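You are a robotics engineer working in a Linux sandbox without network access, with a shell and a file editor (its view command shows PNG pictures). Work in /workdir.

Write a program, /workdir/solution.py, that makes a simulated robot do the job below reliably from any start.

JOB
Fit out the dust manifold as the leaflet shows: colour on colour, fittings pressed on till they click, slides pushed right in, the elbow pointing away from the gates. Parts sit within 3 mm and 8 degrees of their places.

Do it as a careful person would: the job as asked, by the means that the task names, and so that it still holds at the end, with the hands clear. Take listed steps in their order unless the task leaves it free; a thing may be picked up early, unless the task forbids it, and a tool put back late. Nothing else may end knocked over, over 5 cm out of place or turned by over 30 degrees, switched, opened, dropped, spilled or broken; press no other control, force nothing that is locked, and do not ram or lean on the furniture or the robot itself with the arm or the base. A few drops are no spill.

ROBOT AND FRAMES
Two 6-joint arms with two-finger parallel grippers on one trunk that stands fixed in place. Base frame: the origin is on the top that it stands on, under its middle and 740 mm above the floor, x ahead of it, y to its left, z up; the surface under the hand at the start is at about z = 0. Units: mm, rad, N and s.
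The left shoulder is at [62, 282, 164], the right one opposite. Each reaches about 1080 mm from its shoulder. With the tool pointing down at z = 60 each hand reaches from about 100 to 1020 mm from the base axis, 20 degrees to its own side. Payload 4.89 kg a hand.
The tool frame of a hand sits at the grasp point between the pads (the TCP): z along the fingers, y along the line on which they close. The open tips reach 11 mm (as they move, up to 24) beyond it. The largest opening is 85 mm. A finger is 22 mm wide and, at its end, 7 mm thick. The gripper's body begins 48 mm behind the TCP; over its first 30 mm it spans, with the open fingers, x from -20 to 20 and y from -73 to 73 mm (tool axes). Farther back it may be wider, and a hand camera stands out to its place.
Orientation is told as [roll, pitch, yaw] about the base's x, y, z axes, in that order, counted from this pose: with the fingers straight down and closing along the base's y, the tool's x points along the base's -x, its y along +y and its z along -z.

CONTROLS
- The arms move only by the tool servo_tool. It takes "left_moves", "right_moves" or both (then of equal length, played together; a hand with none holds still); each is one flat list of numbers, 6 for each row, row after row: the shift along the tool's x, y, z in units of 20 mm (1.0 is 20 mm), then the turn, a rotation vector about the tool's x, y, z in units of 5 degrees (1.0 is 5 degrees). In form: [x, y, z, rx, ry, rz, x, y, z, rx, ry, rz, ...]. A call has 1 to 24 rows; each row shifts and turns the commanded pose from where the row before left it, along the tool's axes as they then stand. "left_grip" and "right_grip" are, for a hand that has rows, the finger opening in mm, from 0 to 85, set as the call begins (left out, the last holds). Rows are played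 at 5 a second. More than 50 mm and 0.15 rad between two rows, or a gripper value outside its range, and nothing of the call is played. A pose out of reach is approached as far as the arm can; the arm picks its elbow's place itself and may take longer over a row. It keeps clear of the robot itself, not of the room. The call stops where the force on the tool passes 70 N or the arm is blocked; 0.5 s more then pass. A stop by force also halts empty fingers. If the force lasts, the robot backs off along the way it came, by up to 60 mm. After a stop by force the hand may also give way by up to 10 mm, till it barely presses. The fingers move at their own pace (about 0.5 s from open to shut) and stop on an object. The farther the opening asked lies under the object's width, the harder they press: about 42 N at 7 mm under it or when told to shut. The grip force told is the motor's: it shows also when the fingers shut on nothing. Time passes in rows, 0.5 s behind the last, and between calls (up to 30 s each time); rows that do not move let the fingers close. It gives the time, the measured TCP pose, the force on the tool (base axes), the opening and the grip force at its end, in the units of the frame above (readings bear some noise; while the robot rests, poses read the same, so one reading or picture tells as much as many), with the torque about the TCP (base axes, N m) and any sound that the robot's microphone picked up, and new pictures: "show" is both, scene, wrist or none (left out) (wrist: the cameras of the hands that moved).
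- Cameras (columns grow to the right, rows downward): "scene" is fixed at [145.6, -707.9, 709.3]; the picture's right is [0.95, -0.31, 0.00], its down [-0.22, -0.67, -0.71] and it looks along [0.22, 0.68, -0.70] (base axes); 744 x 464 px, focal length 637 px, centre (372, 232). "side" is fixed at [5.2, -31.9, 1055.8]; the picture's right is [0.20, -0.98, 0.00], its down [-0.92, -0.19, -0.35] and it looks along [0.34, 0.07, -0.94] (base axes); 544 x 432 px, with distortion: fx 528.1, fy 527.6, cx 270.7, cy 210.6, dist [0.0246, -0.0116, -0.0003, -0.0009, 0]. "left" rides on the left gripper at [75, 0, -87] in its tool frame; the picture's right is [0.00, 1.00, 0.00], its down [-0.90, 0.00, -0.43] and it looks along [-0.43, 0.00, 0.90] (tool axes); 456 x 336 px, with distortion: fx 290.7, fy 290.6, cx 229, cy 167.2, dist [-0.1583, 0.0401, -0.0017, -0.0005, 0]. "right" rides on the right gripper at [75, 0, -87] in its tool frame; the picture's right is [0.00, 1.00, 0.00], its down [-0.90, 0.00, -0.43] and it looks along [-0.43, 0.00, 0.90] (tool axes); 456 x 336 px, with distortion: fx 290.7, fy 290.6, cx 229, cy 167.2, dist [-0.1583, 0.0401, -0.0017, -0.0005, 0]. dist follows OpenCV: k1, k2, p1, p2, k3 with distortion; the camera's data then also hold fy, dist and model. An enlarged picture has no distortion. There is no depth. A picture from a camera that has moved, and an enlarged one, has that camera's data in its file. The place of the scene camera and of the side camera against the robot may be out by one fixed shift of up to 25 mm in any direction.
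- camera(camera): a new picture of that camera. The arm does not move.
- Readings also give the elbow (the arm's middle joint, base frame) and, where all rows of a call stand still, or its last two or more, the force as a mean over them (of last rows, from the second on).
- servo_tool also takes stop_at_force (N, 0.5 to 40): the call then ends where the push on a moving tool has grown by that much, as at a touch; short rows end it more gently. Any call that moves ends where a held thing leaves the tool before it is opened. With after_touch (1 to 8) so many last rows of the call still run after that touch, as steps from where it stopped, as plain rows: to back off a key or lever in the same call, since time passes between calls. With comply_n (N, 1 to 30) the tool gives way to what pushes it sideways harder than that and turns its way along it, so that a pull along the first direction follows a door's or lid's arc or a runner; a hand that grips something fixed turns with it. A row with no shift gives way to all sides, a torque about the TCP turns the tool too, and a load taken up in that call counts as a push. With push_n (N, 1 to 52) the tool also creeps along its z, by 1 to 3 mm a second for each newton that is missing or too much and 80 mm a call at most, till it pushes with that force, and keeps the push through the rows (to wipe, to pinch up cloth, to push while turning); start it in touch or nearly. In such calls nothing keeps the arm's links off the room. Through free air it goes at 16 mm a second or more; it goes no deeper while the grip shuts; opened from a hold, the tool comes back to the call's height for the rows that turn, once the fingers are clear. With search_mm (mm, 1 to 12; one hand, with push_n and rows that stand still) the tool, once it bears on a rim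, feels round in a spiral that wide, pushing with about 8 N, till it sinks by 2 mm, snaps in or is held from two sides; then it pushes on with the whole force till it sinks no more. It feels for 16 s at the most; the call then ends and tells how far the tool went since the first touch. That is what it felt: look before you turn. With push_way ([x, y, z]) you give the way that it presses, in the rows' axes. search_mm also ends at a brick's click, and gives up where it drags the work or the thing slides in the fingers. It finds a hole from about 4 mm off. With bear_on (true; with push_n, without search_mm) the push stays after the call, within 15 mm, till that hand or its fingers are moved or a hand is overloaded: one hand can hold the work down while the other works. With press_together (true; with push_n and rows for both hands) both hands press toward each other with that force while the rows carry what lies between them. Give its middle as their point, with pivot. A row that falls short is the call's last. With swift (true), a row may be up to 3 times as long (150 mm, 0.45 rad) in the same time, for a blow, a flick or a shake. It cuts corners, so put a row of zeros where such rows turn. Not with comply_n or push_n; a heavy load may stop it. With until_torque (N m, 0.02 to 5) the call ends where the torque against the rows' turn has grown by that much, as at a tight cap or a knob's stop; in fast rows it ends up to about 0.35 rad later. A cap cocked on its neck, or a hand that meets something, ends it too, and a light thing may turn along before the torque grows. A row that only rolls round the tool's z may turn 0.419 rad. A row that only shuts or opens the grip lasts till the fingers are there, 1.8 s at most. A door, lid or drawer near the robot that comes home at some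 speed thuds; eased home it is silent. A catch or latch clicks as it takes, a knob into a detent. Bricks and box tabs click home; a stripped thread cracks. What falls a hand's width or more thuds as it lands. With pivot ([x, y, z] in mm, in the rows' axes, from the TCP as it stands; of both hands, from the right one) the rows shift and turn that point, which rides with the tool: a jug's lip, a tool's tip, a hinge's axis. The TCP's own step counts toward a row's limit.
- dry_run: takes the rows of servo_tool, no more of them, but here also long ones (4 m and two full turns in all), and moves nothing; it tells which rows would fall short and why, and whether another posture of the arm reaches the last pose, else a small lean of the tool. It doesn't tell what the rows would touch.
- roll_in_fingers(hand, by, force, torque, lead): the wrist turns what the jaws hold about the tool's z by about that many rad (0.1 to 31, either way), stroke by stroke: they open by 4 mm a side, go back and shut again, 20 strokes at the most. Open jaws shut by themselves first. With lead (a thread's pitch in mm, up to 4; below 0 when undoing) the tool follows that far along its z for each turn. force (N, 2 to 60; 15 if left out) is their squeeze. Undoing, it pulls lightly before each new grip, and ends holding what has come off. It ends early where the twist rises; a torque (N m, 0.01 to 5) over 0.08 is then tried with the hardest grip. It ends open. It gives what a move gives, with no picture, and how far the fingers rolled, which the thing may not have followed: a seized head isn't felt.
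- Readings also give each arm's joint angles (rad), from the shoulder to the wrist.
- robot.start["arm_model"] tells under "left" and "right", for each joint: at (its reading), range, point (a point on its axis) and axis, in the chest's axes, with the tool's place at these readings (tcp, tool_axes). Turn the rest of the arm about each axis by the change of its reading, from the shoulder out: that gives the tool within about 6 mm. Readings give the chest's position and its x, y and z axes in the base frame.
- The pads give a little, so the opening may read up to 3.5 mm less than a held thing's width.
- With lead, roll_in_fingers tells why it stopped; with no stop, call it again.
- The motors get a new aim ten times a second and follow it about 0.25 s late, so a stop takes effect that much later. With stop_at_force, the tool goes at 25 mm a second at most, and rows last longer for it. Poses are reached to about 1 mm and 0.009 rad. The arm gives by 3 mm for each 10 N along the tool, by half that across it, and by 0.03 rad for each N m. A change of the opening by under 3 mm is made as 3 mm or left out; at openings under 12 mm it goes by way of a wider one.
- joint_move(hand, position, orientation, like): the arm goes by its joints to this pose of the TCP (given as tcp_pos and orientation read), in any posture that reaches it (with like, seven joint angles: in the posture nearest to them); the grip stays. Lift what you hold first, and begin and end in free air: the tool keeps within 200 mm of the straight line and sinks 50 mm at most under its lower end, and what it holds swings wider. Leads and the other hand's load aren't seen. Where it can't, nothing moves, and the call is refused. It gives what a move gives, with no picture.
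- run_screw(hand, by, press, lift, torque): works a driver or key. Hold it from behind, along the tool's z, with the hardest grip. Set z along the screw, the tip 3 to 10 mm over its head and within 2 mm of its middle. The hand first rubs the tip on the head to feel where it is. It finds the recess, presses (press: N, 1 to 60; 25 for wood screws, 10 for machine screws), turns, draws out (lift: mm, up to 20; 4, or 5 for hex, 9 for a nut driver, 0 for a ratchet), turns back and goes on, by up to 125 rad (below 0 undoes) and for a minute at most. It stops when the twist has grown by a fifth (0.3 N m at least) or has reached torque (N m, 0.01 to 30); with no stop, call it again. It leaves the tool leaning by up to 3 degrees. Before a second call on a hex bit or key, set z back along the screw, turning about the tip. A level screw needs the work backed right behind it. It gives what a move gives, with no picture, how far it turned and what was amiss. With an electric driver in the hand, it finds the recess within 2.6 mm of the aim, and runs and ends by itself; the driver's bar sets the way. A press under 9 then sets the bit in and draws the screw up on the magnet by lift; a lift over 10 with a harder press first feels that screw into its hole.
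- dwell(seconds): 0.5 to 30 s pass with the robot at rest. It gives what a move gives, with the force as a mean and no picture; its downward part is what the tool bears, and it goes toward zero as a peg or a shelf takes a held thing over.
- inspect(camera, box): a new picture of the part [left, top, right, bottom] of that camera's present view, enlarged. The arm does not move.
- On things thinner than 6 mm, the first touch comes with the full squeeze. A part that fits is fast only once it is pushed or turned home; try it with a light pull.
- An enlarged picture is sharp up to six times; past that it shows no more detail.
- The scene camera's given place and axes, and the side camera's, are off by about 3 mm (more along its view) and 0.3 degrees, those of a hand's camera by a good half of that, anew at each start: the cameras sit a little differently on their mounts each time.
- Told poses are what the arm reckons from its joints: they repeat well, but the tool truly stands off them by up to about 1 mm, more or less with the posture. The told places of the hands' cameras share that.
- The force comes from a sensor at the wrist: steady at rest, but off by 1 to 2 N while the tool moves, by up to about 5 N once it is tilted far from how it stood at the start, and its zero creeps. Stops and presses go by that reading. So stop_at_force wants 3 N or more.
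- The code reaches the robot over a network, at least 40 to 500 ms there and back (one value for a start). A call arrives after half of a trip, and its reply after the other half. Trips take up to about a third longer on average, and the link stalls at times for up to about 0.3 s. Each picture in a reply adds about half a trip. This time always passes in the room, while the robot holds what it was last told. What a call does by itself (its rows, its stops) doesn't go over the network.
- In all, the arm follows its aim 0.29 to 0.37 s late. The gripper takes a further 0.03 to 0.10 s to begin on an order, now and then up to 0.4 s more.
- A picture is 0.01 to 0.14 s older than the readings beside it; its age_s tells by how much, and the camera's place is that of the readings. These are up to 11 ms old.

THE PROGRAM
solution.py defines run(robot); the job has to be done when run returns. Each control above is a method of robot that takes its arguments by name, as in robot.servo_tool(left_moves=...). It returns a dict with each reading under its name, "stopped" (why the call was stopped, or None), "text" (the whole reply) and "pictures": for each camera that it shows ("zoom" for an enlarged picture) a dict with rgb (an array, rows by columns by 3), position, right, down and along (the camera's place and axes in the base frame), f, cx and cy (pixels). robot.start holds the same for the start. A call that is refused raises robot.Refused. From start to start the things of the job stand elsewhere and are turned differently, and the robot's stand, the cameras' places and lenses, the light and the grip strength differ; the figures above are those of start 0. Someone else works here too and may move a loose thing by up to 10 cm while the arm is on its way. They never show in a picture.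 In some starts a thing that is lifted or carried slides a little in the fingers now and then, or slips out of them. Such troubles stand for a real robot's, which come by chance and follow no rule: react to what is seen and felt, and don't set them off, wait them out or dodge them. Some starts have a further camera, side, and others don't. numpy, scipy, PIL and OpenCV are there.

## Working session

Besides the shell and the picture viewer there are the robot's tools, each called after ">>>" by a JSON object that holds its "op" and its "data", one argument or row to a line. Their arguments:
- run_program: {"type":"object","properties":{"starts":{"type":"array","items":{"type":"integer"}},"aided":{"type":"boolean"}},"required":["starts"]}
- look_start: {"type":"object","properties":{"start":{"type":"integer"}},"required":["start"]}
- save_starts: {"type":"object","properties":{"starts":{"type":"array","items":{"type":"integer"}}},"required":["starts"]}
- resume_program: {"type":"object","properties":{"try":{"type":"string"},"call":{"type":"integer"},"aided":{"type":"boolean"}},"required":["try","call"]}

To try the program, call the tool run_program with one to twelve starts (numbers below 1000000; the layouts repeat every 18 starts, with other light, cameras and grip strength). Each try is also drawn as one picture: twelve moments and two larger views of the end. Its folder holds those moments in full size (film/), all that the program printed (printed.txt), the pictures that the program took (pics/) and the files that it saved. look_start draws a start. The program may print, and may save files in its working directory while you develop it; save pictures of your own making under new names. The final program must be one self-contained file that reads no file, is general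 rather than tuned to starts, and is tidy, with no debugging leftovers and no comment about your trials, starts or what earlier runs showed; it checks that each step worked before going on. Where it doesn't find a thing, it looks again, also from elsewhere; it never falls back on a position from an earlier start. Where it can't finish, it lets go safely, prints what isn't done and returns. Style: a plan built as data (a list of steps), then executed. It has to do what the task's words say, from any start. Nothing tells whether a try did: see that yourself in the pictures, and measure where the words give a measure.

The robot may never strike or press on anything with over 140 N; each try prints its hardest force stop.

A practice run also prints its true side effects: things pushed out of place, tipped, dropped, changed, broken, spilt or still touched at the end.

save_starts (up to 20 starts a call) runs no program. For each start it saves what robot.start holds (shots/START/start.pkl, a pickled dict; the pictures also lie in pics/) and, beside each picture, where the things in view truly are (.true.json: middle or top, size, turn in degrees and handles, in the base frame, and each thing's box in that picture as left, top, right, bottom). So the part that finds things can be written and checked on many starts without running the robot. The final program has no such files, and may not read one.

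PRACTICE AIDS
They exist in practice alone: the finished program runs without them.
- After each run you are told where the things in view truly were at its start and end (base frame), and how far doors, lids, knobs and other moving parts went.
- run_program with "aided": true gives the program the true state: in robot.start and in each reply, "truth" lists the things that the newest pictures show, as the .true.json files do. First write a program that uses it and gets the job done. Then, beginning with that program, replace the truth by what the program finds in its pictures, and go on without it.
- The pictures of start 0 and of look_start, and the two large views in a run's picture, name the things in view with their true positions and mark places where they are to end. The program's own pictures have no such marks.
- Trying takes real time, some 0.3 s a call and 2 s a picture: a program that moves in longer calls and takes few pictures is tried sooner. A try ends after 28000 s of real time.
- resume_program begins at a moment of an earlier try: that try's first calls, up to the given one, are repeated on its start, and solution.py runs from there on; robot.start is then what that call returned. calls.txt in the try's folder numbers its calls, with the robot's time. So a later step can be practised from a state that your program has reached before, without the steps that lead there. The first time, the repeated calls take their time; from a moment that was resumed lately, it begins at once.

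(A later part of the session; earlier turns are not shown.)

```bash
cd /workdir && cat src/00_head.py src/10_geometry.py src/20_parts.py
```

```text
"""Fit out the dust manifold: caps, elbow, gates, slides and cuffs, in the leaflet's order.

The hand cameras find each thing by its colour, then by fitting its shape to the edges in an
enlarged picture. Ball models of both arms choose the hand, the grip and the way through the air.
A held part and its place are measured from one camera pose, so the camera's errors cancel.
Each step is checked by sound, feel and sight, and is tried again if it did not work.
"""
import itertools
from dataclasses import dataclass, field

import cv2
import numpy as np
from scipy.sparse.csgraph import dijkstra
from scipy.spatial.distance import cdist
from scipy.spatial.transform import Rotation


# ======================================================================================
# Geometry. A pose is a 4 x 4 matrix; lengths are in mm, named angles in degrees.
# ======================================================================================

X, Y, Z = np.eye(3)
HERE = np.eye(4)
TOOL_DOWN = np.diag([-1.0, 1.0, -1.0, 1.0])


def unit(v):
    v = np.asarray(v, float)
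    return v / np.maximum(np.linalg.norm(v, axis=-1, keepdims=True), 1e-9)


def pose(rotation=None, at=(0, 0, 0)):
    T = np.eye(4)
    if rotation is not None:
        T[:3, :3] = rotation
    T[:3, 3] = at
    return T


def shift(*by):
    return pose(at=np.ravel(by))


def twist(rotvec):
    return cv2.Rodrigues(np.asarray(rotvec, float))[0]


def rotvec_of(R):
    return Rotation.from_matrix(R[:3, :3]).as_rotvec()


def turn(axis, degrees):
    return pose(twist(unit(axis) * np.radians(degrees)))


def inverse(T):
    return pose(T[:3, :3].T, -T[:3, :3].T @ T[:3, 3])


def apply(T, points):
    return np.asarray(points, float) @ T[:3, :3].T + T[:3, 3]


def angle_between(a, b):
    return np.degrees(np.arccos(np.clip(unit(a) @ unit(b), -1, 1)))


def tilt_of(T):
    return angle_between(T[:3, 2], Z)


def swing(a, b):
    """The smallest turn that takes direction a to direction b."""
    axis = np.cross(a, b)
    if np.linalg.norm(axis) < 1e-9:
        axis = np.cross(a, X if abs(unit(a)[0]) < 0.9 else Y)
    return turn(axis, angle_between(a, b))


def about(point, T):
    """The turn T, made about a point in place of the origin."""
    return shift(point) @ T @ shift(-np.asarray(point, float))


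def between(A, B, share):
    R = A[:3, :3] @ twist(share * rotvec_of(A[:3, :3].T @ B[:3, :3]))
    return pose(R, A[:3, 3] + share * (B[:3, 3] - A[:3, 3]))


def apart(A, B):
    """Distance (mm) and angle (degrees) between two poses."""
    return (np.linalg.norm(A[:3, 3] - B[:3, 3]),
            np.degrees(np.linalg.norm(rotvec_of(A[:3, :3].T @ B[:3, :3]))))


def heading(v):
    return np.degrees(np.arctan2(v[1], v[0]))


def directions(count):
    """Unit vectors spread evenly over the sphere."""
    k = np.arange(count) + 0.5
    z, a = 1 - 2 * k / count, k * np.pi * (3 - np.sqrt(5))
    r = np.sqrt(1 - z * z)
    return np.stack([r * np.cos(a), r * np.sin(a), z], 1)


def spread(points, count):
    """Indices of so many points that lie far from each other."""
    chosen, gaps = [], np.linalg.norm(points - points.mean(0), axis=1)
    for _ in range(count):
        chosen.append(np.argmax(gaps))
        gaps = np.minimum(gaps if len(chosen) > 1 else np.inf, np.linalg.norm(points - points[chosen[-1]], axis=1))
    return chosen


def corner_distance(*excess):
    """Signed distance to a solid, from how far a point lies beyond each pair of its faces."""
    outside = np.sqrt(sum(np.maximum(e, 0) ** 2 for e in excess))
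    return outside + np.minimum(np.maximum.reduce(excess), 0)


def box_distance(points, low, high, fillet=0.0):
    low, high = np.asarray(low, np.float32), np.asarray(high, np.float32)
    excess = np.abs(points - (low + high) / 2) - ((high - low) / 2 - fillet)
    return corner_distance(excess[..., 0], excess[..., 1], excess[..., 2]) - fillet


def rod_distance(points, a, b, radius):
    a, along = np.asarray(a, float), np.asarray(b, float) - a
    share = np.clip(np.sum((points - a) * along, -1) / np.sum(along * along, -1), 0, 1)
    return np.linalg.norm(points - a - share[..., None] * along, axis=-1) - radius


class Shape:
    """A rigid thing: solids give its distance field, edge samples give its look in a picture.

    An edge sample is a point, a tangent and a radius. With a radius it stands for a piece of
    a round surface, whose outline lies that far to the side of the point, wherever one looks from.
    """

    def __init__(self, spacing=2.0):
        self.spacing = spacing
        self.solids, self.hollows = [], []
        self.edges = np.zeros((0, 7))

    def add_edges(self, points, tangents, radius=0.0):
        for r in (radius, -radius) if radius else (0,):
            rows = np.column_stack([points, unit(tangents), np.full(len(points), r)])
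            self.edges = np.vstack([self.edges, rows])

    def line(self, a, b, radius=0.0):
        a, b = np.asarray(a, float), np.asarray(b, float)
        count = max(1, round(np.linalg.norm(b - a) / self.spacing))
        points = a + (np.arange(count)[:, None] + 0.5) / count * (b - a)
        self.add_edges(points, np.tile(b - a, (count, 1)), radius)

    def loop(self, corners):
        for a, b in zip(corners, corners[1:] + corners[:1]):
            self.line(a, b)

    def ring(self, radius, z, frame=HERE, thickness=0.0, arc=360):
        count = max(6, round(np.radians(arc) * (radius + thickness) / self.spacing))
        a = (np.arange(count) + 0.5) / count * np.radians(arc)
        points = np.stack([radius * np.cos(a), radius * np.sin(a), np.full(count, z)], 1)
        tangents = np.stack([-np.sin(a), np.cos(a), 0 * a], 1)
        self.add_edges(apply(frame, points), tangents @ frame[:3, :3].T, thickness)

    def box(self, low, high, fillet=0.0, edges=True):
        self.solids.append(lambda p: box_distance(p, low, high, fillet))
        ends = np.array([low, high], float) + [[fillet], [-fillet]]
        for axis, i, j in itertools.product(range(3), range(2), range(2)) if edges else ():
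            a, b = ends.copy()
            for other, end in (((axis + 1) % 3, i), ((axis + 2) % 3, j)):
                a[other] = b[other] = ends[end, other]
            self.line(a, b, fillet)

    def lathe(self, profile, frame=HERE, hollow=False, plain=()):
        """A round solid or bore along z, from (radius, z) pairs; plain pairs show no edge."""
        back = inverse(frame).astype(np.float32)
        radii, heights = np.array(profile, float).T
        middle, half = (heights[-1] + heights[0]) / 2, (heights[-1] - heights[0]) / 2 + 0.3 * hollow
        rising = heights + 1e-3 * np.arange(len(heights))

        def distance(p):
            p = p @ back[:3, :3].T + back[:3, 3]
            return corner_distance(np.hypot(p[..., 0], p[..., 1]) - np.interp(p[..., 2], rising, radii),
                                   np.abs(p[..., 2] - middle) - half)

        (self.hollows if hollow else self.solids).append(distance)
        for k, (radius, z) in enumerate(profile):
            if k not in plain:
                self.ring(radius, z, frame)
            if k and not hollow and radius == radii[k - 1]:
                self.line(*apply(frame, [heights[k - 1] * Z, z * Z]), radius)

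    def bend(self, radius, thickness, frame):
        """A quarter of a ring of round section, from the frame's x axis to its y axis."""
        back = inverse(frame).astype(np.float32)

        def distance(p):
            p = p @ back[:3, :3].T + back[:3, 3]
            tube = np.hypot(np.hypot(p[..., 0], p[..., 1]) - radius, p[..., 2]) - thickness
            return corner_distance(tube, -p[..., 0] - 1, -p[..., 1] - 1)

        self.solids.append(distance)
        self.ring(radius, 0, frame, thickness, arc=90)

    def distance(self, points, filled=False):
        """Signed distance to the surface; filled leaves the bores out."""
        points = np.asarray(points, np.float32)
        d = np.minimum.reduce([solid(points) for solid in self.solids])
        for hollow in () if filled else self.hollows:
            d = np.maximum(d, -hollow(points))
        return d

    def edge_points(self, eye):
        """Where the edge samples lie when seen from eye (in the shape's frame)."""
        centres, tangents, radii = np.split(self.edges, [3, 6], axis=1)
        sight = eye - centres
        sight -= tangents * np.sum(sight * tangents, 1, keepdims=True)
        lean = np.clip(np.abs(radii) / np.linalg.norm(sight, axis=1, keepdims=True), 0, 1)
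        return (centres + radii * np.sqrt(1 - lean ** 2) * unit(np.cross(tangents, sight))
                + np.abs(radii) * lean * unit(sight))

    def shows(self, points, eye):
        """Which points are not hidden from eye by the shape itself."""
        steps = np.array([0.4, 1, 2, 3.5, 5.5, 8, 11, 15, 19, 24, 29, 35, 42, 50, 60, 72])
        lines = points[:, None] + unit(eye - points)[:, None] * steps[:, None]
        return self.distance(lines).min(1) > -0.1

    def surface(self, count=80):
        """So many points that are spread over the edges and round surfaces."""
        points = np.vstack([self.edge_points(1000 * view) for view in directions(12)])
        return points[spread(points, count)]


# ======================================================================================
# The parts. Each frame has its origin under the part's middle and z up, as it is fitted;
# y points from the manifold's front (the gates' slots) to its back (the elbow's outlet).
# ======================================================================================

BASE_TOP = 62
COLOURS = ("red", "yellow", "blue")
SPIGOT_X = (-90, 0, 90)
FRONT_ROW, BACK_ROW = -36, 48
OUTLET = shift(0, 0, 47) @ turn(X, -90)
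LEAFLET_FACE = turn(X, 60)


def add_spigot(shape, *at):
    shape.lathe([(18, 0), (18, 10.5), (16.8, 12)], shift(at))
    shape.lathe([(15, 0.4), (15, 12)], shift(at), hollow=True)


def base_shape():
    shape = Shape(3.0)
    shape.box((-149.7, -84.8, 0), (149.7, 84.8, BASE_TOP))
    for x in SPIGOT_X:
        add_spigot(shape, x, FRONT_ROW, BASE_TOP)
        add_spigot(shape, x, BACK_ROW, BASE_TOP)
        shape.box((x - 24.2, -6.8, BASE_TOP), (x + 24.2, 0.2, BASE_TOP + 5.6))
    return shape


def gate_shape():
    shape = Shape()
    shape.box((-27.9, -27.9, 0), (27.9, 27.9, 26.6))
    add_spigot(shape, 0, 0, 27)
    shape.lathe([(18.4, 0), (18.4, 14)], hollow=True, plain=(1,))
    for x, y in itertools.product((-22.85, 22.85), repeat=2):
        shape.ring(2.4, 27.7, shift(x, y, 0))
    return shape


def cap_shape():
    shape = Shape()
    shape.lathe([(21.9, 0), (21.9, 16.5), (21.4, 17.4), (20, 18)], plain=(1, 3))
    shape.lathe([(18.4, 0), (18.4, 14)], hollow=True, plain=(1,))
    return shape


def cuff_shape():
    shape = Shape()
    barbs = [corner for z in (26, 32, 38, 44) for corner in ((19, z), (17.5, z + 6))]
    shape.lathe([(22, 0), (22, 19.4), (17, 24)] + barbs, plain=(2, 4, 6, 8))
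    shape.lathe([(18.4, 0), (18.4, 19), (15, 23), (15, 50)], hollow=True, plain=(1, 2))
    return shape


def elbow_shape():
    shape = Shape()
    shape.lathe([(21.9, 0), (21.9, 19.1)])
    shape.lathe([(19.45, 19.1), (19.45, 22.6)], plain=(1,))
    shape.bend(24.4, 19.45, pose(np.array([-Y, Z, -X]).T, (0, 24.4, 22.6)))
    shape.lathe([(19.45, 24.4), (19.45, 32.2)], OUTLET, plain=(0,))
    shape.lathe([(21.9, 32.2), (21.9, 43.6)], OUTLET)
    shape.lathe([(18.2, 0), (18.2, 14)], hollow=True, plain=(1,))
    shape.lathe([(17.4, 30), (17.4, 43.6)], OUTLET, hollow=True, plain=(0,))
    return shape


def slide_shape():
    shape = Shape()
    shape.box((-14, -13.9, 0), (14, 1.6, 24), fillet=2.3)
    shape.box((-21.6, 0, 0), (21.6, 51.4, 3.8))
    return shape


def leaflet_shape():
    """The sheet's outline, with its origin at the middle of its foot, and the wedge behind it."""
    shape = Shape(8.0)
    shape.loop(list(apply(LEAFLET_FACE, [(-210, 0, 0), (210, 0, 0), (210, 306, 0), (-210, 306, 0)])))
    shape.solids.append(lambda p: np.maximum(box_distance(p, (-210, 0, -50), (210, 195, 265)),
                                             p @ LEAFLET_FACE[:3, 2]))
    return shape


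def tip_depth(gap):
    """How far the finger tips reach beyond the TCP at an opening."""
    return float(np.interp(gap, [0, 26, 44, 60, 72, 85], [24.8, 24.3, 22.5, 19.5, 16, 11]))


def gripper_balls(gap):
    """The gripper as rows of x, y, z, radius in the tool frame, the fingers first."""
    tip, half = tip_depth(gap), gap / 2
    pads, links = [], []
    for s in (-1, 1):
        pads += [(x, s * (half + 3.3), tip - 3.3, 3.3) for x in (-7.7, 0, 7.7)]
        pads += [(x, s * (half + 6.5), tip - back, 6.5) for x in (-4.5, 4.5) for back in (12, 20, 28, 36)]
        for x, t in itertools.product((-1, 1), np.linspace(0, 1, 4)):
            links.append((x * (8 + 5 * t), s * ((half + 7) * (1 - t) + 13 * t), (tip - 45) * (1 - t) - 82 * t, 6.5))
            links.append((x * 8, s * ((half + 25) * (1 - t) + 63 * t), tip - 53 - 46 * t, 8))
    body = [(0, y, -69, 20) for y in (-20, 0, 20)] + [(0, 0, z, 39) for z in (-105, -135)]
    camera_and_plug = [(83, 0, -100, 21), (55, 0, -113, 12), (-44, 0, -96, 17), (-44, 0, -112, 17)]
    return np.array(pads + links + body + camera_and_plug, float)


@dataclass(eq=False)
class Grip:
    pose: np.ndarray   # of the tool, in the part's frame
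    width: float
    pitch: float       # 0 from above, 90 from the side, 180 from below

    @property
    def opening(self):
        return self.width + 13


def grips(frame, width, spins, pitches, reach):
    """Grips across the frame's origin. From above, the tips' corners get no deeper than reach."""
    found = []
    for spin_by, pitch in itertools.product(spins, pitches):
        a = np.radians(pitch)
        depth = (reach - 11 * abs(np.sin(a))) / np.cos(a) if abs(pitch) < 50 else 7
        T = frame @ turn(Z, spin_by) @ turn(Y, pitch) @ TOOL_DOWN @ shift(0, 0, depth - tip_depth(width))
        found.append(Grip(T, width, tilt_of(T @ TOOL_DOWN)))
    return found


class Kind:
    """What things of one kind share. One looks the same at symmetry turns about its z axis."""

    def __init__(self, shape, symmetry, spins, all_grips=()):
        self.shape, self.spins, self.round = shape, spins, symmetry > 4
        self.turns = np.array([turn(Z, 360 * k / symmetry) for k in range(symmetry)])
        self.points = shape.surface()
        self.middle = (self.points.min(0) + self.points.max(0)) / 2
        self.radius = np.linalg.norm(self.points - self.middle, axis=1).max()
        self.grips = [grip for grip in all_grips if self.closes_freely(grip)]
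        self.templates = {}

    def closes_freely(self, grip):
        balls = gripper_balls(grip.width + 4)
        return np.min(self.shape.distance(apply(grip.pose, balls[:, :3]), filled=True) - balls[:, 3]) > 1

    def aligned(self, T, like):
        """Of the poses that look the same as T, the one that is turned least against another."""
        poses = T @ self.turns
        return poses[np.argmax(np.sum(poses[:, :3, :3] * like[:3, :3], (1, 2)))]

    def difference(self, A, B):
        """How far, on average, the points of the thing lie apart in two poses."""
        return np.linalg.norm(apply(A, self.points) - apply(self.aligned(B, A), self.points), axis=1).mean()

    def template(self, view):
        """Points and tangents, side by side, of the outline as seen from VIEWS[view]."""
        if view not in self.templates:
            eye = self.middle + 350 * VIEWS[view]
            points, tangents = self.shape.edge_points(eye), self.shape.edges[:, 3:6]
            across = np.cross(tangents, VIEWS[view])
            shown = np.flatnonzero(self.shape.shows(points, eye) & (np.linalg.norm(across, axis=1) > 0.3))
            flat = np.hstack([np.cross(points, VIEWS[view]), 6 * np.abs(unit(across))])
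            self.templates[view] = np.hstack([points, tangents])[shown[spread(flat[shown], 56)]]
        return self.templates[view]


VIEWS = directions(300)
ALL_ROUND, SQUARE = range(0, 360, 15), range(0, 360, 90)
FROM_ABOVE, FROM_ELSEWHERE = (0, 15, -15, 30, -30), (70, -70, 90, -90, 110, -110, 150, -150, 180)
PITCHES = FROM_ABOVE + FROM_ELSEWHERE

BASE = Kind(base_shape(), 1, range(0, 360, 3))
LEAFLET = Kind(leaflet_shape(), 1, range(-110, -69, 2))
CAP = Kind(cap_shape(), 72, (0,), grips(shift(0, 0, 9), 44, ALL_ROUND, PITCHES, 6.5))
CUFF = Kind(cuff_shape(), 72, (0,), grips(shift(0, 0, 10), 44, ALL_ROUND, PITCHES, 7))
GATE = Kind(gate_shape(), 4, range(0, 90, 9), grips(shift(0, 0, 15), 56, SQUARE, PITCHES, 7))
SLIDE = Kind(slide_shape(), 1, range(0, 360, 9),
             grips(shift(0, -11.5, 13), 28, (90, 270), PITCHES, 8)
             + grips(shift(0, 36, 2), 43, (90, 270), FROM_ELSEWHERE, 7))
ELBOW = Kind(elbow_shape(), 1, ALL_ROUND,
             grips(shift(0, 0, 9), 44, ALL_ROUND, PITCHES, 3)
             + grips(OUTLET @ shift(0, 0, 39), 44, ALL_ROUND, (0, 70, -70, 90, -90, 110, -110), 6))
```

```bash
cd /workdir && cat src/30_picture.py src/40_search.py
```

```text
# ======================================================================================
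# Pictures, and fitting shapes to their edges
# ======================================================================================

class Picture:
    """A picture without distortion. camera is its pose: x to the right, y down, z along the view."""

    def __init__(self, shot):
        self.f, self.centre = float(shot["f"]), np.array([shot["cx"], shot["cy"]]) - 0.5
        rgb = np.asarray(shot["rgb"])
        if np.any(shot.get("dist", 0)):
            lens, plain = (np.array([[self.f, 0, self.centre[0]], [0, fy, self.centre[1]], [0, 0, 1]])
                           for fy in (shot["fy"], self.f))
            rgb = cv2.undistort(rgb, lens, np.asarray(shot["dist"], float), None, plain)
        axes = np.column_stack([shot["right"], shot["down"], shot["along"]])
        self.camera = pose(Rotation.from_matrix(axes).as_matrix(), shot["position"])
        self.eye = self.camera[:3, 3]
        self.rgb, self.size = rgb.astype(np.float32), np.array(rgb.shape[1::-1])
        self.robot = np.full(rgb.shape[:2], np.inf, np.float32)   # depth of the robot, where it shows
        self.screen = self.robot                                  # the same with other things added
        self.smoothed = {}

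    def project(self, points):
        """Pixels and depths of points."""
        p = (np.asarray(points, float) - self.eye) @ self.camera[:3, :3]
        depth = np.maximum(p[..., 2], 1.0)
        return self.centre + self.f * p[..., :2] / depth[..., None], depth

    def at_height(self, pixels, z):
        """The points of the level z that show at these pixels."""
        xy = (np.asarray(pixels, float) - self.centre) / self.f
        rays = np.concatenate([xy, np.ones_like(xy[..., :1])], -1) @ self.camera[:3, :3].T
        return self.eye + rays * ((z - self.eye[2]) / np.minimum(rays[..., 2:], -0.05))

    def smooth(self, sigma):
        sigma = max(0.7, round(sigma * 2) / 2)
        if sigma not in self.smoothed:
            self.smoothed[sigma] = cv2.GaussianBlur(self.rgb, (0, 0), sigma)
        return self.smoothed[sigma]

    def mark_robot(self, centres, radii):
        pixels, depths = self.project(centres)
        for k in np.argsort(radii - depths):
            if depths[k] > 1.3 * radii[k] and np.abs(pixels[k]).max() < 5000:
                size = self.f * (radii[k] + 1) * np.linalg.norm(centres[k] - self.eye) / depths[k] ** 2
                cv2.circle(self.robot, np.int32(pixels[k]), int(size + 1), float(depths[k] - radii[k]), -1)

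    def silhouette(self, shape, T):
        """A mask of the convex hull of the shape's outline."""
        pixels, depths = self.project(apply(T, shape.edge_points(apply(inverse(T), self.eye))))
        mask = np.zeros(self.robot.shape, np.uint8)
        if np.sum(depths > 20) > 2:
            cv2.fillConvexPoly(mask, cv2.convexHull(np.int32(np.round(pixels[depths > 20]))), 1)
        return mask

    def screen_with(self, things):
        """Let these things hide what lies behind them."""
        self.screen = self.robot.copy()
        for thing in things:
            covered = cv2.dilate(self.silhouette(thing.kind.shape, thing.pose), np.ones((7, 7))) > 0
            self.screen[covered] = np.minimum(self.screen[covered], self.project(thing.middle)[1])

    def shows(self, points):
        """Which points lie in the picture, and not behind its screen."""
        pixels, depths = self.project(points)
        inside = np.all((pixels >= 3) & (pixels < self.size - 3), axis=-1)
        u, v = np.moveaxis(np.where(inside[..., None], pixels, 0).astype(int), -1, 0)
        return inside & (depths < self.screen[v, u])

    def outline(self, shape, T, every=1):
        """Points and tangents, in the shape's frame, of its edges that show in the picture."""
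        eye = apply(inverse(T), self.eye)
        points, tangents = shape.edge_points(eye)[::every], shape.edges[::every, 3:6]
        shown = self.shows(apply(T, points))
        shown[shown] = shape.shows(points[shown], eye)
        return points[shown], tangents[shown]

    def match(self, T, outline, reach):
        """Look for an edge within reach (mm) to both sides of each outline point.

        Gives the points, the normals across edge and line of sight, how far along these the
        edge lies, and its strength from 0 to 1.
        """
        points, tangents = apply(T, outline[0]), outline[1] @ T[:3, :3].T
        normals = np.cross(unit(points - self.eye), tangents)
        keep = np.linalg.norm(normals, axis=1) > 0.25
        points, tangents, normals = points[keep], tangents[keep], unit(normals[keep])
        if not len(points):
            return points, normals, np.zeros(0), np.zeros(0)
        pixels, depths = self.project(points)
        along = unit(self.project(points + tangents)[0] - pixels)
        across = along[:, ::-1] * [-1, 1]
        scale = np.sum((self.project(points + normals)[0] - pixels) * across, 1)
        per_mm = self.f / np.median(depths)
        step = max(0.6, reach * per_mm / 9)
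        count = int(np.ceil(reach * per_mm / step)) + 2
        ladder = np.arange(-count, count + 1) * step
        line = pixels[:, None] + across[:, None] * ladder[:, None]
        aside = along[:, None] * max(1.0, 0.6 * per_mm)
        profile = sum(sample(self.smooth(step * 0.9), line + k * aside) for k in (-1, 0, 1)) / 3
        slope = np.linalg.norm(profile[:, 2:] - profile[:, :-2], axis=2) / (profile.mean((1, 2))[:, None] + 30)
        left, middle, right = slope[:, :-2], slope[:, 1:-1], slope[:, 2:]
        bulge = np.maximum(2 * middle - left - right, 1e-6)
        offsets = (ladder[2:-2] + step * 0.5 * (right - left) / bulge) / scale[:, None]
        strengths = np.where((middle >= left) & (middle > right), middle ** 2 / (middle ** 2 + 0.07 ** 2), 0)
        best = np.argmax(strengths * middle ** 0.25 * np.exp(-1.5 * np.minimum(np.abs(offsets) / reach, 5) ** 2), 1)
        pick = np.arange(len(points)), best
        return points, normals, np.where(strengths[pick] > 0, offsets[pick], 0), strengths[pick]


def sample(image, pixels):
    pixels = pixels.astype(np.float32)
    return cv2.remap(image, pixels[..., 0], pixels[..., 1], cv2.INTER_LINEAR, borderMode=cv2.BORDER_REPLICATE)


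def match_all(pictures, T, outlines, reach):
    found = [picture.match(T, outline, reach) for picture, outline in zip(pictures, outlines)]
    return [np.concatenate(column) for column in zip(*found)]


FREE = np.eye(6)
LEVEL, ON_TABLE = FREE[:, [0, 1, 2, 5]], FREE[:, [0, 1, 5]]
COARSE, FINE = (6, 4, 3, 2), (2, 1.4, 1, 0.7, 0.7)


def fit(pictures, shape, T, reaches=COARSE + FINE, freedom=FREE, every=1):
    """Move pose T till the shape's outline lies on the pictures' edges.

    The columns of freedom are the allowed motions (shift, then turn, in the base frame's axes).
    """
    damping = freedom.T @ np.diag([1, 1, 1, 600, 600, 600]) @ freedom * 0.02
    for reach in reaches:
        outlines = [picture.outline(shape, T, every) for picture in pictures]
        for _ in range(2):
            points, normals, offsets, strengths = match_all(pictures, T, outlines, reach)
            if len(points) < 12:
                return T
            middle = points.mean(0)
            J = np.hstack([normals, np.cross(points - middle, normals)]) @ freedom
            move = np.zeros(J.shape[1])
            for width in (1.0, 0.5, 0.3):
                weights = strengths / (1 + ((offsets - J @ move) / (width * reach)) ** 2) ** 2
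                move = np.linalg.solve(J.T @ (J * weights[:, None]) + damping * reach ** 2, J.T @ (weights * offsets))
            move = freedom @ move
            T = shift(move[:3]) @ about(middle, pose(twist(move[3:]))) @ T
    return T


def agreement(pictures, shape, T, tolerance=0.5):
    """The share of the shape's visible outline that lies on edges in the pictures."""
    outlines = [picture.outline(shape, T) for picture in pictures]
    _, _, offsets, strengths = match_all(pictures, T, outlines, 2 * tolerance)
    return np.sum(strengths * np.exp(-(offsets / tolerance) ** 2)) / max(len(offsets), 60)


# ======================================================================================
# Searching a picture for a thing
# ======================================================================================

def colour_shares(rgb):
    """How much each pixel is of each colour, from 0 to 1."""
    r, g, b = np.moveaxis(np.log(rgb + 4), -1, 0)
    warm, green = r - b, g - (r + b) / 2
    shares = {"red": np.clip(-green / 0.15 - 0.7, 0, 1) * (warm > 0.3),
              "yellow": np.clip(green / 0.15 - 1.5, 0, 1),
              "blue": np.clip(-warm / 0.25 - 1.3, 0, 1)}
    shares["any"] = np.ones_like(r)
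    shares["grey"] = np.clip(1 - sum(shares[colour] for colour in COLOURS), 0, 1) * np.clip((0.75 - warm) / 0.3, 0, 1)
    return shares


BINS = 8   # of edge directions


def edge_maps(picture, grid, pitch, colour):
    """The picture laid on a level grid: one map for each edge direction, and one of the colour."""
    pixels, depths = picture.project(grid)
    image = sample(picture.smooth(0.7 * pitch * picture.f / np.median(depths)), pixels)
    seen = picture.shows(grid)
    seen &= np.isinf(cv2.remap(picture.screen, *np.moveaxis(np.float32(pixels), -1, 0), cv2.INTER_NEAREST))
    scale = 8 * (cv2.blur(image.mean(2), (7, 7)) + 30)[..., None]
    dx, dy = (cv2.Sobel(image, cv2.CV_32F, *order) / scale for order in ((1, 0), (0, 1)))
    double = np.sum((dx + 1j * dy) ** 2, 2)
    strength = np.abs(double) / (np.abs(double) + 0.035 ** 2) * cv2.erode(np.uint8(seen), np.ones((3, 3)))
    maps = []
    for k in range(BINS):
        facing = np.cos(np.angle(double) - 2 * np.pi * k / BINS)
        along = np.float32(strength * np.maximum(-facing, 0) ** 2)
        maps.append(cv2.GaussianBlur(cv2.dilate(along, np.ones((3, 3))), (0, 0), 1.0))
    maps = np.where(seen, np.maximum(maps - 0.4 * np.mean(maps, 0), 0), 0.12)
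    return np.uint8(255 * maps[:, ::2, ::2]), np.float32(colour_shares(image)[colour] * seen)[::2, ::2]


def orientations(kind, tilt, count):
    """Rotations with the z axis up to tilt from the vertical; count sets how close they lie."""
    axes = [Z] + [axis for axis in directions(count) if angle_between(axis, Z) < tilt]
    spins = np.array([turn(Z, angle)[:3, :3] for angle in kind.spins])
    return np.concatenate([swing(Z, axis)[:3, :3] @ spins for axis in axes])


def search(picture, thing, rotations, around, reach, count=1, distinct=None):
    """The best matches of the thing's outline within reach of a point, as (score, pose)."""
    kind, side = thing.kind, 16
    small = kind.radius < 100
    pitch = 1.0 if small else 2.5
    heights = 6 * small - np.min(rotations[:, 2] @ (kind.points - kind.middle).T, 1)
    level, tiles = np.median(heights), int(np.ceil(reach / (side * pitch)))
    border = int(0.8 * kind.radius / pitch)
    steps = (np.arange(2 * (tiles * side + 2 * border)) - tiles * side - 2 * border) * pitch
    grid = np.stack(np.broadcast_arrays(around[0] + steps, around[1] + steps[:, None], level), -1)
    maps, colour = edge_maps(picture, grid, pitch, thing.colour)
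    colour = np.minimum(cv2.GaussianBlur(colour, (0, 0), 0.2 * kind.radius / pitch) / 0.5, 1)
    windows = np.lib.stride_tricks.sliding_window_view(maps, (side, side), (1, 2))
    found = []
    for row, column in itertools.product(border + side * np.arange(tiles), repeat=2):
        tint = colour[row:row + side, column:column + side]
        if tint.max() < 0.5:
            continue
        middles = grid[2 * row + side, 2 * column + side] + (heights - level)[:, None] * Z
        views = np.argmax(np.einsum("ni,nij->nj", picture.eye - middles, rotations) @ VIEWS.T, 1)
        local = np.array([kind.template(view) for view in views])
        points = (local[..., :3] - kind.middle) @ rotations.transpose(0, 2, 1) + middles[:, None] - picture.eye
        ends = points + local[..., 3:] @ rotations.transpose(0, 2, 1)
        points, ends = (picture.eye[:2] + p[..., :2] * (level - picture.eye[2]) / np.minimum(p[..., 2:], -20)
                        for p in (points, ends))
        bins = np.round(np.arctan2(*(ends - points).T[::-1]).T / np.pi * BINS).astype(int) % BINS
        cells = np.round((points - grid[0, 0, :2]) / (2 * pitch) - side / 2).astype(int)
        cells = np.clip(cells, 0, windows.shape[1] - 1)
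        scores = windows[bins, cells[..., 1], cells[..., 0]].sum(1, dtype=np.uint16) * (tint / 255 / local.shape[1])
        scores = scores.reshape(len(rotations), -1)
        for k in np.argsort(-scores.max(1))[:60]:
            v, u = divmod(scores[k].argmax(), side)
            middle = middles[k] + 2 * pitch * np.array([u - side / 2, v - side / 2, 0])
            found.append((scores[k].max(), pose(rotations[k], middle) @ shift(-kind.middle)))
    best = []
    for score, T in sorted(found, key=lambda match: -match[0]):
        if len(best) < count and all(distinct(T, other) for _, other in best):
            best.append((score, T))
    return best


def recognise(picture, thing, around, reach, tilt):
    """The pose near a point that explains the picture best, as (score, pose)."""
    kind = thing.kind

    def score(T, tolerance):
        lowest = apply(T, kind.points)[:, 2].min()
        unlikely = 0.02 * max(0, -3 - lowest, lowest - (20 if kind is SLIDE else 12))
        return agreement([picture], kind.shape, T, tolerance) - unlikely - 0.003 * min(tilt_of(T), 15)

    rotations = orientations(kind, tilt, 120 if tilt > 90 else 300)
    matches = search(picture, thing, rotations, around, reach, 12, lambda A, B: kind.difference(A, B) > 5)
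    matches += search(picture, thing, orientations(kind, 0, 1), around, reach)
    poses = [fit([picture], kind.shape, T, (3, 2), LEVEL, every=2) for _, T in matches]
    poses = [fit([picture], kind.shape, T, (2.5, 1.8, 1.2), every=2) for T in poses]
    poses = [fit([picture], kind.shape, T, FINE[1:]) for T in sorted(poses, key=lambda T: -score(T, 0.7))[:4]]
    return max(((score(T, 0.5), T) for T in poses), key=lambda match: match[0], default=(0, None))


def lettering(picture, T):
    """How strongly letters show on the front face of a gate in pose T; None if that face is not in sight."""
    x, z = np.meshgrid(np.arange(-19, 19.1, 0.5), np.arange(4, 9.1))
    band = apply(T, np.stack([x, np.full_like(x, -28), z], -1))
    if -T[:3, 1] @ unit(picture.eye - band.mean((0, 1))) < 0.22 or picture.shows(band).mean() < 0.95:
        return None
    rows = np.log(sample(picture.smooth(1), picture.project(band)[0]) + 10)
    ripple = np.linalg.norm(cv2.GaussianBlur(rows, (5, 3), 0) - cv2.GaussianBlur(rows, (17, 3), 0), axis=2)
    return np.median(ripple[:, 8:-8].mean(0))


def colour_share(picture, points, colour):
    """How much of a colour shows at these points."""
    points = points[picture.shows(points)]
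    if not len(points):
        return 0.0
    return colour_shares(sample(picture.smooth(1), picture.project(points[None])[0]))[colour].mean()


def spigot_colours(picture, T):
    """The colours of the front row of spigots of a base in pose T, or None if they are not plain to see."""
    a = np.radians(np.arange(0, 360, 10))
    rim = np.stack([16.4 * np.cos(a), FRONT_ROW + 16.4 * np.sin(a), np.full_like(a, BASE_TOP + 12)], 1)
    shares = [{colour: colour_share(picture, apply(T, rim + x * X), colour) for colour in COLOURS} for x in SPIGOT_X]
    order = max(itertools.permutations(COLOURS), key=lambda order: sum(map(dict.get, shares, order)))
    return order if np.median(list(map(dict.get, shares, order))) > 0.3 else None
```

```bash
cd /workdir && cat src/50_arm.py src/60_world.py
```

```text
# ======================================================================================
# The robot's body: kinematics, and balls that stand for its links
# ======================================================================================

def spin(axis, angles):
    """Rotation matrices about one of the three axes, one for each angle (rad)."""
    i, j = (axis + 1) % 3, (axis + 2) % 3
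    R = np.tile(np.eye(3), (len(angles), 1, 1))
    R[:, i, i] = R[:, j, j] = np.cos(angles)
    R[:, j, i] = np.sin(angles)
    R[:, i, j] = -R[:, j, i]
    return R


class Arm:
    """One arm. The right one is the left one's mirror image, so both are worked out as a left one."""

    # base, shoulder, upper arm, elbow, forearm, and the three links of the wrist
    RADII = np.array([66, 62, 52, 58, 42, 44, 44, 42])
    BALLS = (3, 4, 9, 4, 10, 5, 4, 4)

    def __init__(self, model, chest):
        kept = [0, 1, 3, 4, 5, 6]
        points, axes = np.array(model["point"])[kept] + chest, np.array(model["axis"])[kept]
        self.mirror = np.array([1, np.sign(points[0, 1]), 1])
        self.origin = points[0] * self.mirror
        self.upper, self.fore = (np.linalg.norm(np.cross(points[k + 1] - points[k], axes[1])) for k in (1, 2))
        self.offset = abs((points[4] - points[0]) @ axes[1])
        self.wrist = abs((points[5] - points[4]) @ axes[4])
        self.tool = abs((np.array(model["tcp"]) + chest - points[4]) @ axes[5])
        self.low, self.high = np.array(model["range"])[kept].T + [[0.11], [-0.11]]
        self.low[2], self.low[4], self.high[4] = 0.4, 0.35, np.pi - 0.35   # off the singular postures

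    def chain(self, Q):
        """Tool poses (n, 4, 4) and the ends of the links' axes (n, 8, 2, 3) for joint angles (n, 6)."""
        Q = np.atleast_2d(Q)
        pan = spin(2, -Q[:, 0])
        side = -pan[:, :, 1]
        upper, fore = ((pan @ spin(1, a))[:, :, 2] for a in (Q[:, 1], Q[:, 1] + Q[:, 2]))
        bent = pan @ spin(1, Q[:, 1] + Q[:, 2] - Q[:, 3])
        R = bent @ spin(0, Q[:, 4] - np.pi / 2) @ spin(2, Q[:, 5]) @ TOOL_DOWN[:3, :3]
        shoulder = np.tile(self.origin, (len(Q), 1))
        elbow = shoulder + self.upper * upper
        first = elbow + self.fore * fore
        second = first + self.offset * side
        third = second + self.wrist * bent[:, :, 0]
        links = np.array([(shoulder * [1, 1, 0], shoulder + 15 * Z),
                          (shoulder + 38 * side, shoulder + 158 * side),
                          (shoulder + 138 * side, elbow + 138 * side),
                          (elbow + 20 * side, elbow + 150 * side),
                          (elbow + 7 * side, first + 7 * side),
                          (first - 13 * side, second),
                          (second - 12 * bent[:, :, 0], third + 10 * bent[:, :, 0]),
                          (third - 20 * R[:, :, 2], third + 80 * R[:, :, 2])])
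        T = np.tile(HERE, (len(Q), 1, 1))
        T[:, :3, :3] = R * np.outer(self.mirror, self.mirror)
        T[:, :3, 3] = (third + self.tool * R[:, :, 2]) * self.mirror
        return T, links.transpose(2, 0, 1, 3) * self.mirror

    def solve(self, T):
        """Joint angles (n, 6) for tool poses; rows of nan where the arm does not get there."""
        T = np.reshape(T, (-1, 4, 4))
        R = T[:, :3, :3] * np.outer(self.mirror, self.mirror)
        w = T[:, :3, 3] * self.mirror - self.tool * R[:, :, 2] - self.origin
        radius = np.hypot(w[:, 0], w[:, 1])
        pan = np.arctan2(w[:, 1], w[:, 0]) + np.arcsin(np.minimum(self.offset / radius, 1))
        N = spin(2, -pan) @ R @ TOOL_DOWN[:3, :3]
        bent, lean = np.arctan2(N[:, 0, 2], N[:, 2, 2]), -np.arcsin(np.clip(N[:, 1, 2], -1, 1))
        rest = spin(0, -lean) @ spin(1, -bent) @ N
        out = w[:, 0] * np.cos(pan) + w[:, 1] * np.sin(pan) - self.wrist * np.cos(bent)
        up = w[:, 2] + self.wrist * np.sin(bent)
        cosine = (out ** 2 + up ** 2 - self.upper ** 2 - self.fore ** 2) / (2 * self.upper * self.fore)
        elbow = np.arccos(np.clip(cosine, -1, 1))
        lift = np.arctan2(out, up) - np.arctan2(self.fore * np.sin(elbow), self.upper + self.fore * np.cos(elbow))
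        Q = np.stack([-pan, lift, elbow, lift + elbow - bent, lean + np.pi / 2,
                      np.arctan2(rest[:, 1, 0], rest[:, 0, 0])], 1)
        Q[np.any((Q < self.low) | (Q > self.high), 1) | (radius < self.offset + 25)] = np.nan
        return Q

    def link_balls(self, links):
        """Centres (n, k, 3) and radii (k) of balls along the links, and the link that each is on."""
        link = np.repeat(np.arange(8), self.BALLS)
        share = np.concatenate([np.linspace(0, 1, n) for n in self.BALLS])[:, None]
        return links[:, link, 0] * (1 - share) + links[:, link, 1] * share, self.RADII[link], link


def placed(T, balls):
    """Centres (n, k, 3) of balls given in a frame, for n poses of that frame."""
    return balls[:, :3] @ T[:, :3, :3].transpose(0, 2, 1) + T[:, None, :3, 3]


# ======================================================================================
# What is known of the room, and ways through it
# ======================================================================================

class Trouble(Exception):
    """Something did not go as planned."""


@dataclass(eq=False)
class Thing:
    name: str
    kind: Kind
    colour: str
    pose: np.ndarray = None   # None while its place is not known
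    host: "Thing" = None      # what it is fitted to
    seat: np.ndarray = None   # its pose in the host's frame
    last_seen: np.ndarray = None
    front_known: bool = False

    @property
    def middle(self):
        return apply(self.pose, self.kind.middle)

    def lose(self):
        self.last_seen, self.pose, self.front_known = self.middle, None, False

    def distance(self, points):
        return self.kind.shape.distance(apply(inverse(self.pose), points), filled=True)


def furniture_distance(points):
    """Distance to the workplace's bounds: the wall, the shelf, its brackets, the robot's middle post."""
    brackets = np.maximum(box_distance(points, (405, -325, 480), (900, 235, 900)),
                          (points - (405, 0, 598)) @ unit([-0.44, 0, -1]))
    return np.minimum.reduce([630 - points[..., 0], brackets,
                              box_distance(points, (348, -345, 600), (900, 265, 900)),
                              rod_distance(points, (0, 0, 0), (0, 0, 60), 50),
                              box_distance(points, (-100, -30, 95), (66, 30, 130)),
                              rod_distance(points, (0, 0, 130), (-140, 0, 800), 20)])


def unseen_leaflet_distance(points):
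    """Distance to all the room that the leaflet may take up, as long as it has not been found."""
    return np.maximum(box_distance(points, (420, -360, -50), (900, 320, 265)),
                      (points - 420 * X) @ unit([-np.sqrt(3), 0, 1]))


JOINT_LEVERS = np.array([600, 500, 400, 330, 330, 330])   # mm of way that a radian counts for
FREE_AIR = 15                                             # clearance for fast moves


class World:
    def __init__(self, robot, things):
        self.robot, self.things = robot, {thing.name: thing for thing in things}
        self.left, self.right = self.hands = [Hand(self, side) for side in ("left", "right")]
        self.left.other, self.right.other = self.right, self.left
        self.random = np.random.default_rng(0)
        self.spigot_colours = None

    def call(self, control, **arguments):
        try:
            reply = getattr(self.robot, control)(**arguments)
        except self.robot.Refused as refusal:
            raise Trouble(f"{control} was refused: {refusal}") from None
        for hand in self.hands:
            hand.read(reply)
        return reply

    def known(self, without=()):
        return [thing for thing in self.things.values() if thing.pose is not None and thing not in without]

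    def relocate(self, thing, T):
        """Note a new pose; what is fitted to the thing goes along."""
        thing.pose = T
        for part in self.things.values():
            if part.host is thing:
                self.relocate(part, None if T is None else T @ part.seat)

    def things_distance(self, points, without=(), within=100):
        """Distance to the table and to the things on it; exact only up to within."""
        nearest = points[..., 2].copy()
        for thing in self.known(without):
            near = np.sum((points - thing.middle) ** 2, -1) < (thing.kind.radius + within) ** 2
            if near.any():
                nearest[near] = np.minimum(nearest[near], thing.distance(points[near]))
        if self.things["leaflet"].pose is None:
            nearest = np.minimum(nearest, unseen_leaflet_distance(points))
        return nearest

    def clearance(self, hand, Q, gap, held=None, others=None, other_gap=None, without=()):
        """The room to spare (mm) in each posture Q, with one row for each posture of the other arm.

        held is the load's kind and its pose in the tool frame.
        """
        arm, gripper = hand.arm, gripper_balls(gap)
        T, links = arm.chain(Q)
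        if held:
            gripper = np.vstack([gripper, np.pad(apply(held[1], held[0].points), ((0, 0), (0, 1)))])
        tool = placed(T, gripper)
        centres, radii, link = arm.link_balls(links)
        centres, radii = np.concatenate([centres, tool], 1), np.concatenate([radii, gripper[:, 3]])
        link = np.concatenate([link, np.full(len(gripper), 8)])
        allowance = np.where(link < 8, 12, np.where(radii > 15, 4, 0))
        moving = link > 1
        spare = [self.things_distance(centres[:, moving], (hand.load, *without)) - (radii + allowance)[moving],
                 furniture_distance(centres[:, moving]) - radii[moving] - 10]
        for own, first, margin in ((0, 5, 32), (1, 5, 30), (2, 5, 30), (4, 8, 22), (5, 8, 0)):
            ends = links[:, own, :, None]
            spare.append(rod_distance(centres[:, link >= first], ends[:, 0], ends[:, 1], arm.RADII[own])
                         - radii[link >= first] - margin)
        alone = np.min([part.min(1) for part in spare], 0)
        rows = []
        for posture in [hand.other.joints] if others is None else others:
            T_other, links_other = hand.other.arm.chain(posture)
            spare = [rod_distance(centres, *ends, radius) - 22 for ends, radius in zip(links_other[0], arm.RADII)]
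            spare = np.minimum.reduce(spare)
            balls = gripper_balls(other_gap or hand.other.gap)
            near = np.linalg.norm(centres - apply(T_other[0], -50 * Z), axis=-1) < 200
            apart_by = cdist(centres[near], placed(T_other, balls)[0]) - balls[:, 3]
            spare[near] = np.minimum(spare[near], apart_by.min(1) - 2)
            rows.append(np.minimum(alone, (spare - radii).min(1)))
        return np.array(rows)

    def route(self, hand, goal):
        """Postures that lead to the goal posture, by straight lines in joint space."""
        def clearance(Q):
            return self.clearance(hand, Q, hand.gap, hand.held)[0]

        ends = np.array([hand.joints, goal])
        at_ends = clearance(ends)

        def is_clear(a, b):
            Q = np.linspace(a, b, int(np.linalg.norm((b - a) * JOINT_LEVERS) / 14) + 2)
            leaving = at_ends - 2 + 0.08 * cdist(Q * JOINT_LEVERS, ends * JOINT_LEVERS)
            return np.all(clearance(Q) >= np.minimum(leaving.min(1), FREE_AIR))

        if is_clear(*ends):
            return list(ends)
        T = hand.arm.chain(ends)[0]
        raised = hand.arm.solve([shift(0, 0, up) @ end for end in T for up in (30, 70, 120, 180)])
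        share = self.random.uniform(-0.1, 1.1, (600, 1))
        scatter = self.random.normal(size=(600, 6)) * self.random.uniform(0.1, 0.6, (600, 1))
        nodes = np.vstack([raised, ends[0] + share * (ends[1] - ends[0]) + scatter])
        nodes = nodes[np.all((nodes > hand.arm.low) & (nodes < hand.arm.high), 1)]
        nodes = np.vstack([ends, nodes[clearance(nodes) > FREE_AIR + 10][:70]])
        lengths = cdist(nodes * JOINT_LEVERS, nodes * JOINT_LEVERS) + 60
        checked = {}
        while len(checked) < 500:
            before = dijkstra(lengths, indices=1, return_predecessors=True)[1]
            if before[0] < 0:
                break
            path = [0]
            while path[-1] != 1:
                path.append(before[path[-1]])
            for edge in zip(path, path[1:]):
                if edge not in checked:
                    checked[edge] = is_clear(*nodes[list(edge)])
                if not checked[edge]:
                    lengths[edge] = lengths[edge[::-1]] = np.inf
                    break
            else:
                return list(nodes[path])
        raise Trouble(f"no free way for the {hand.side} arm")
```

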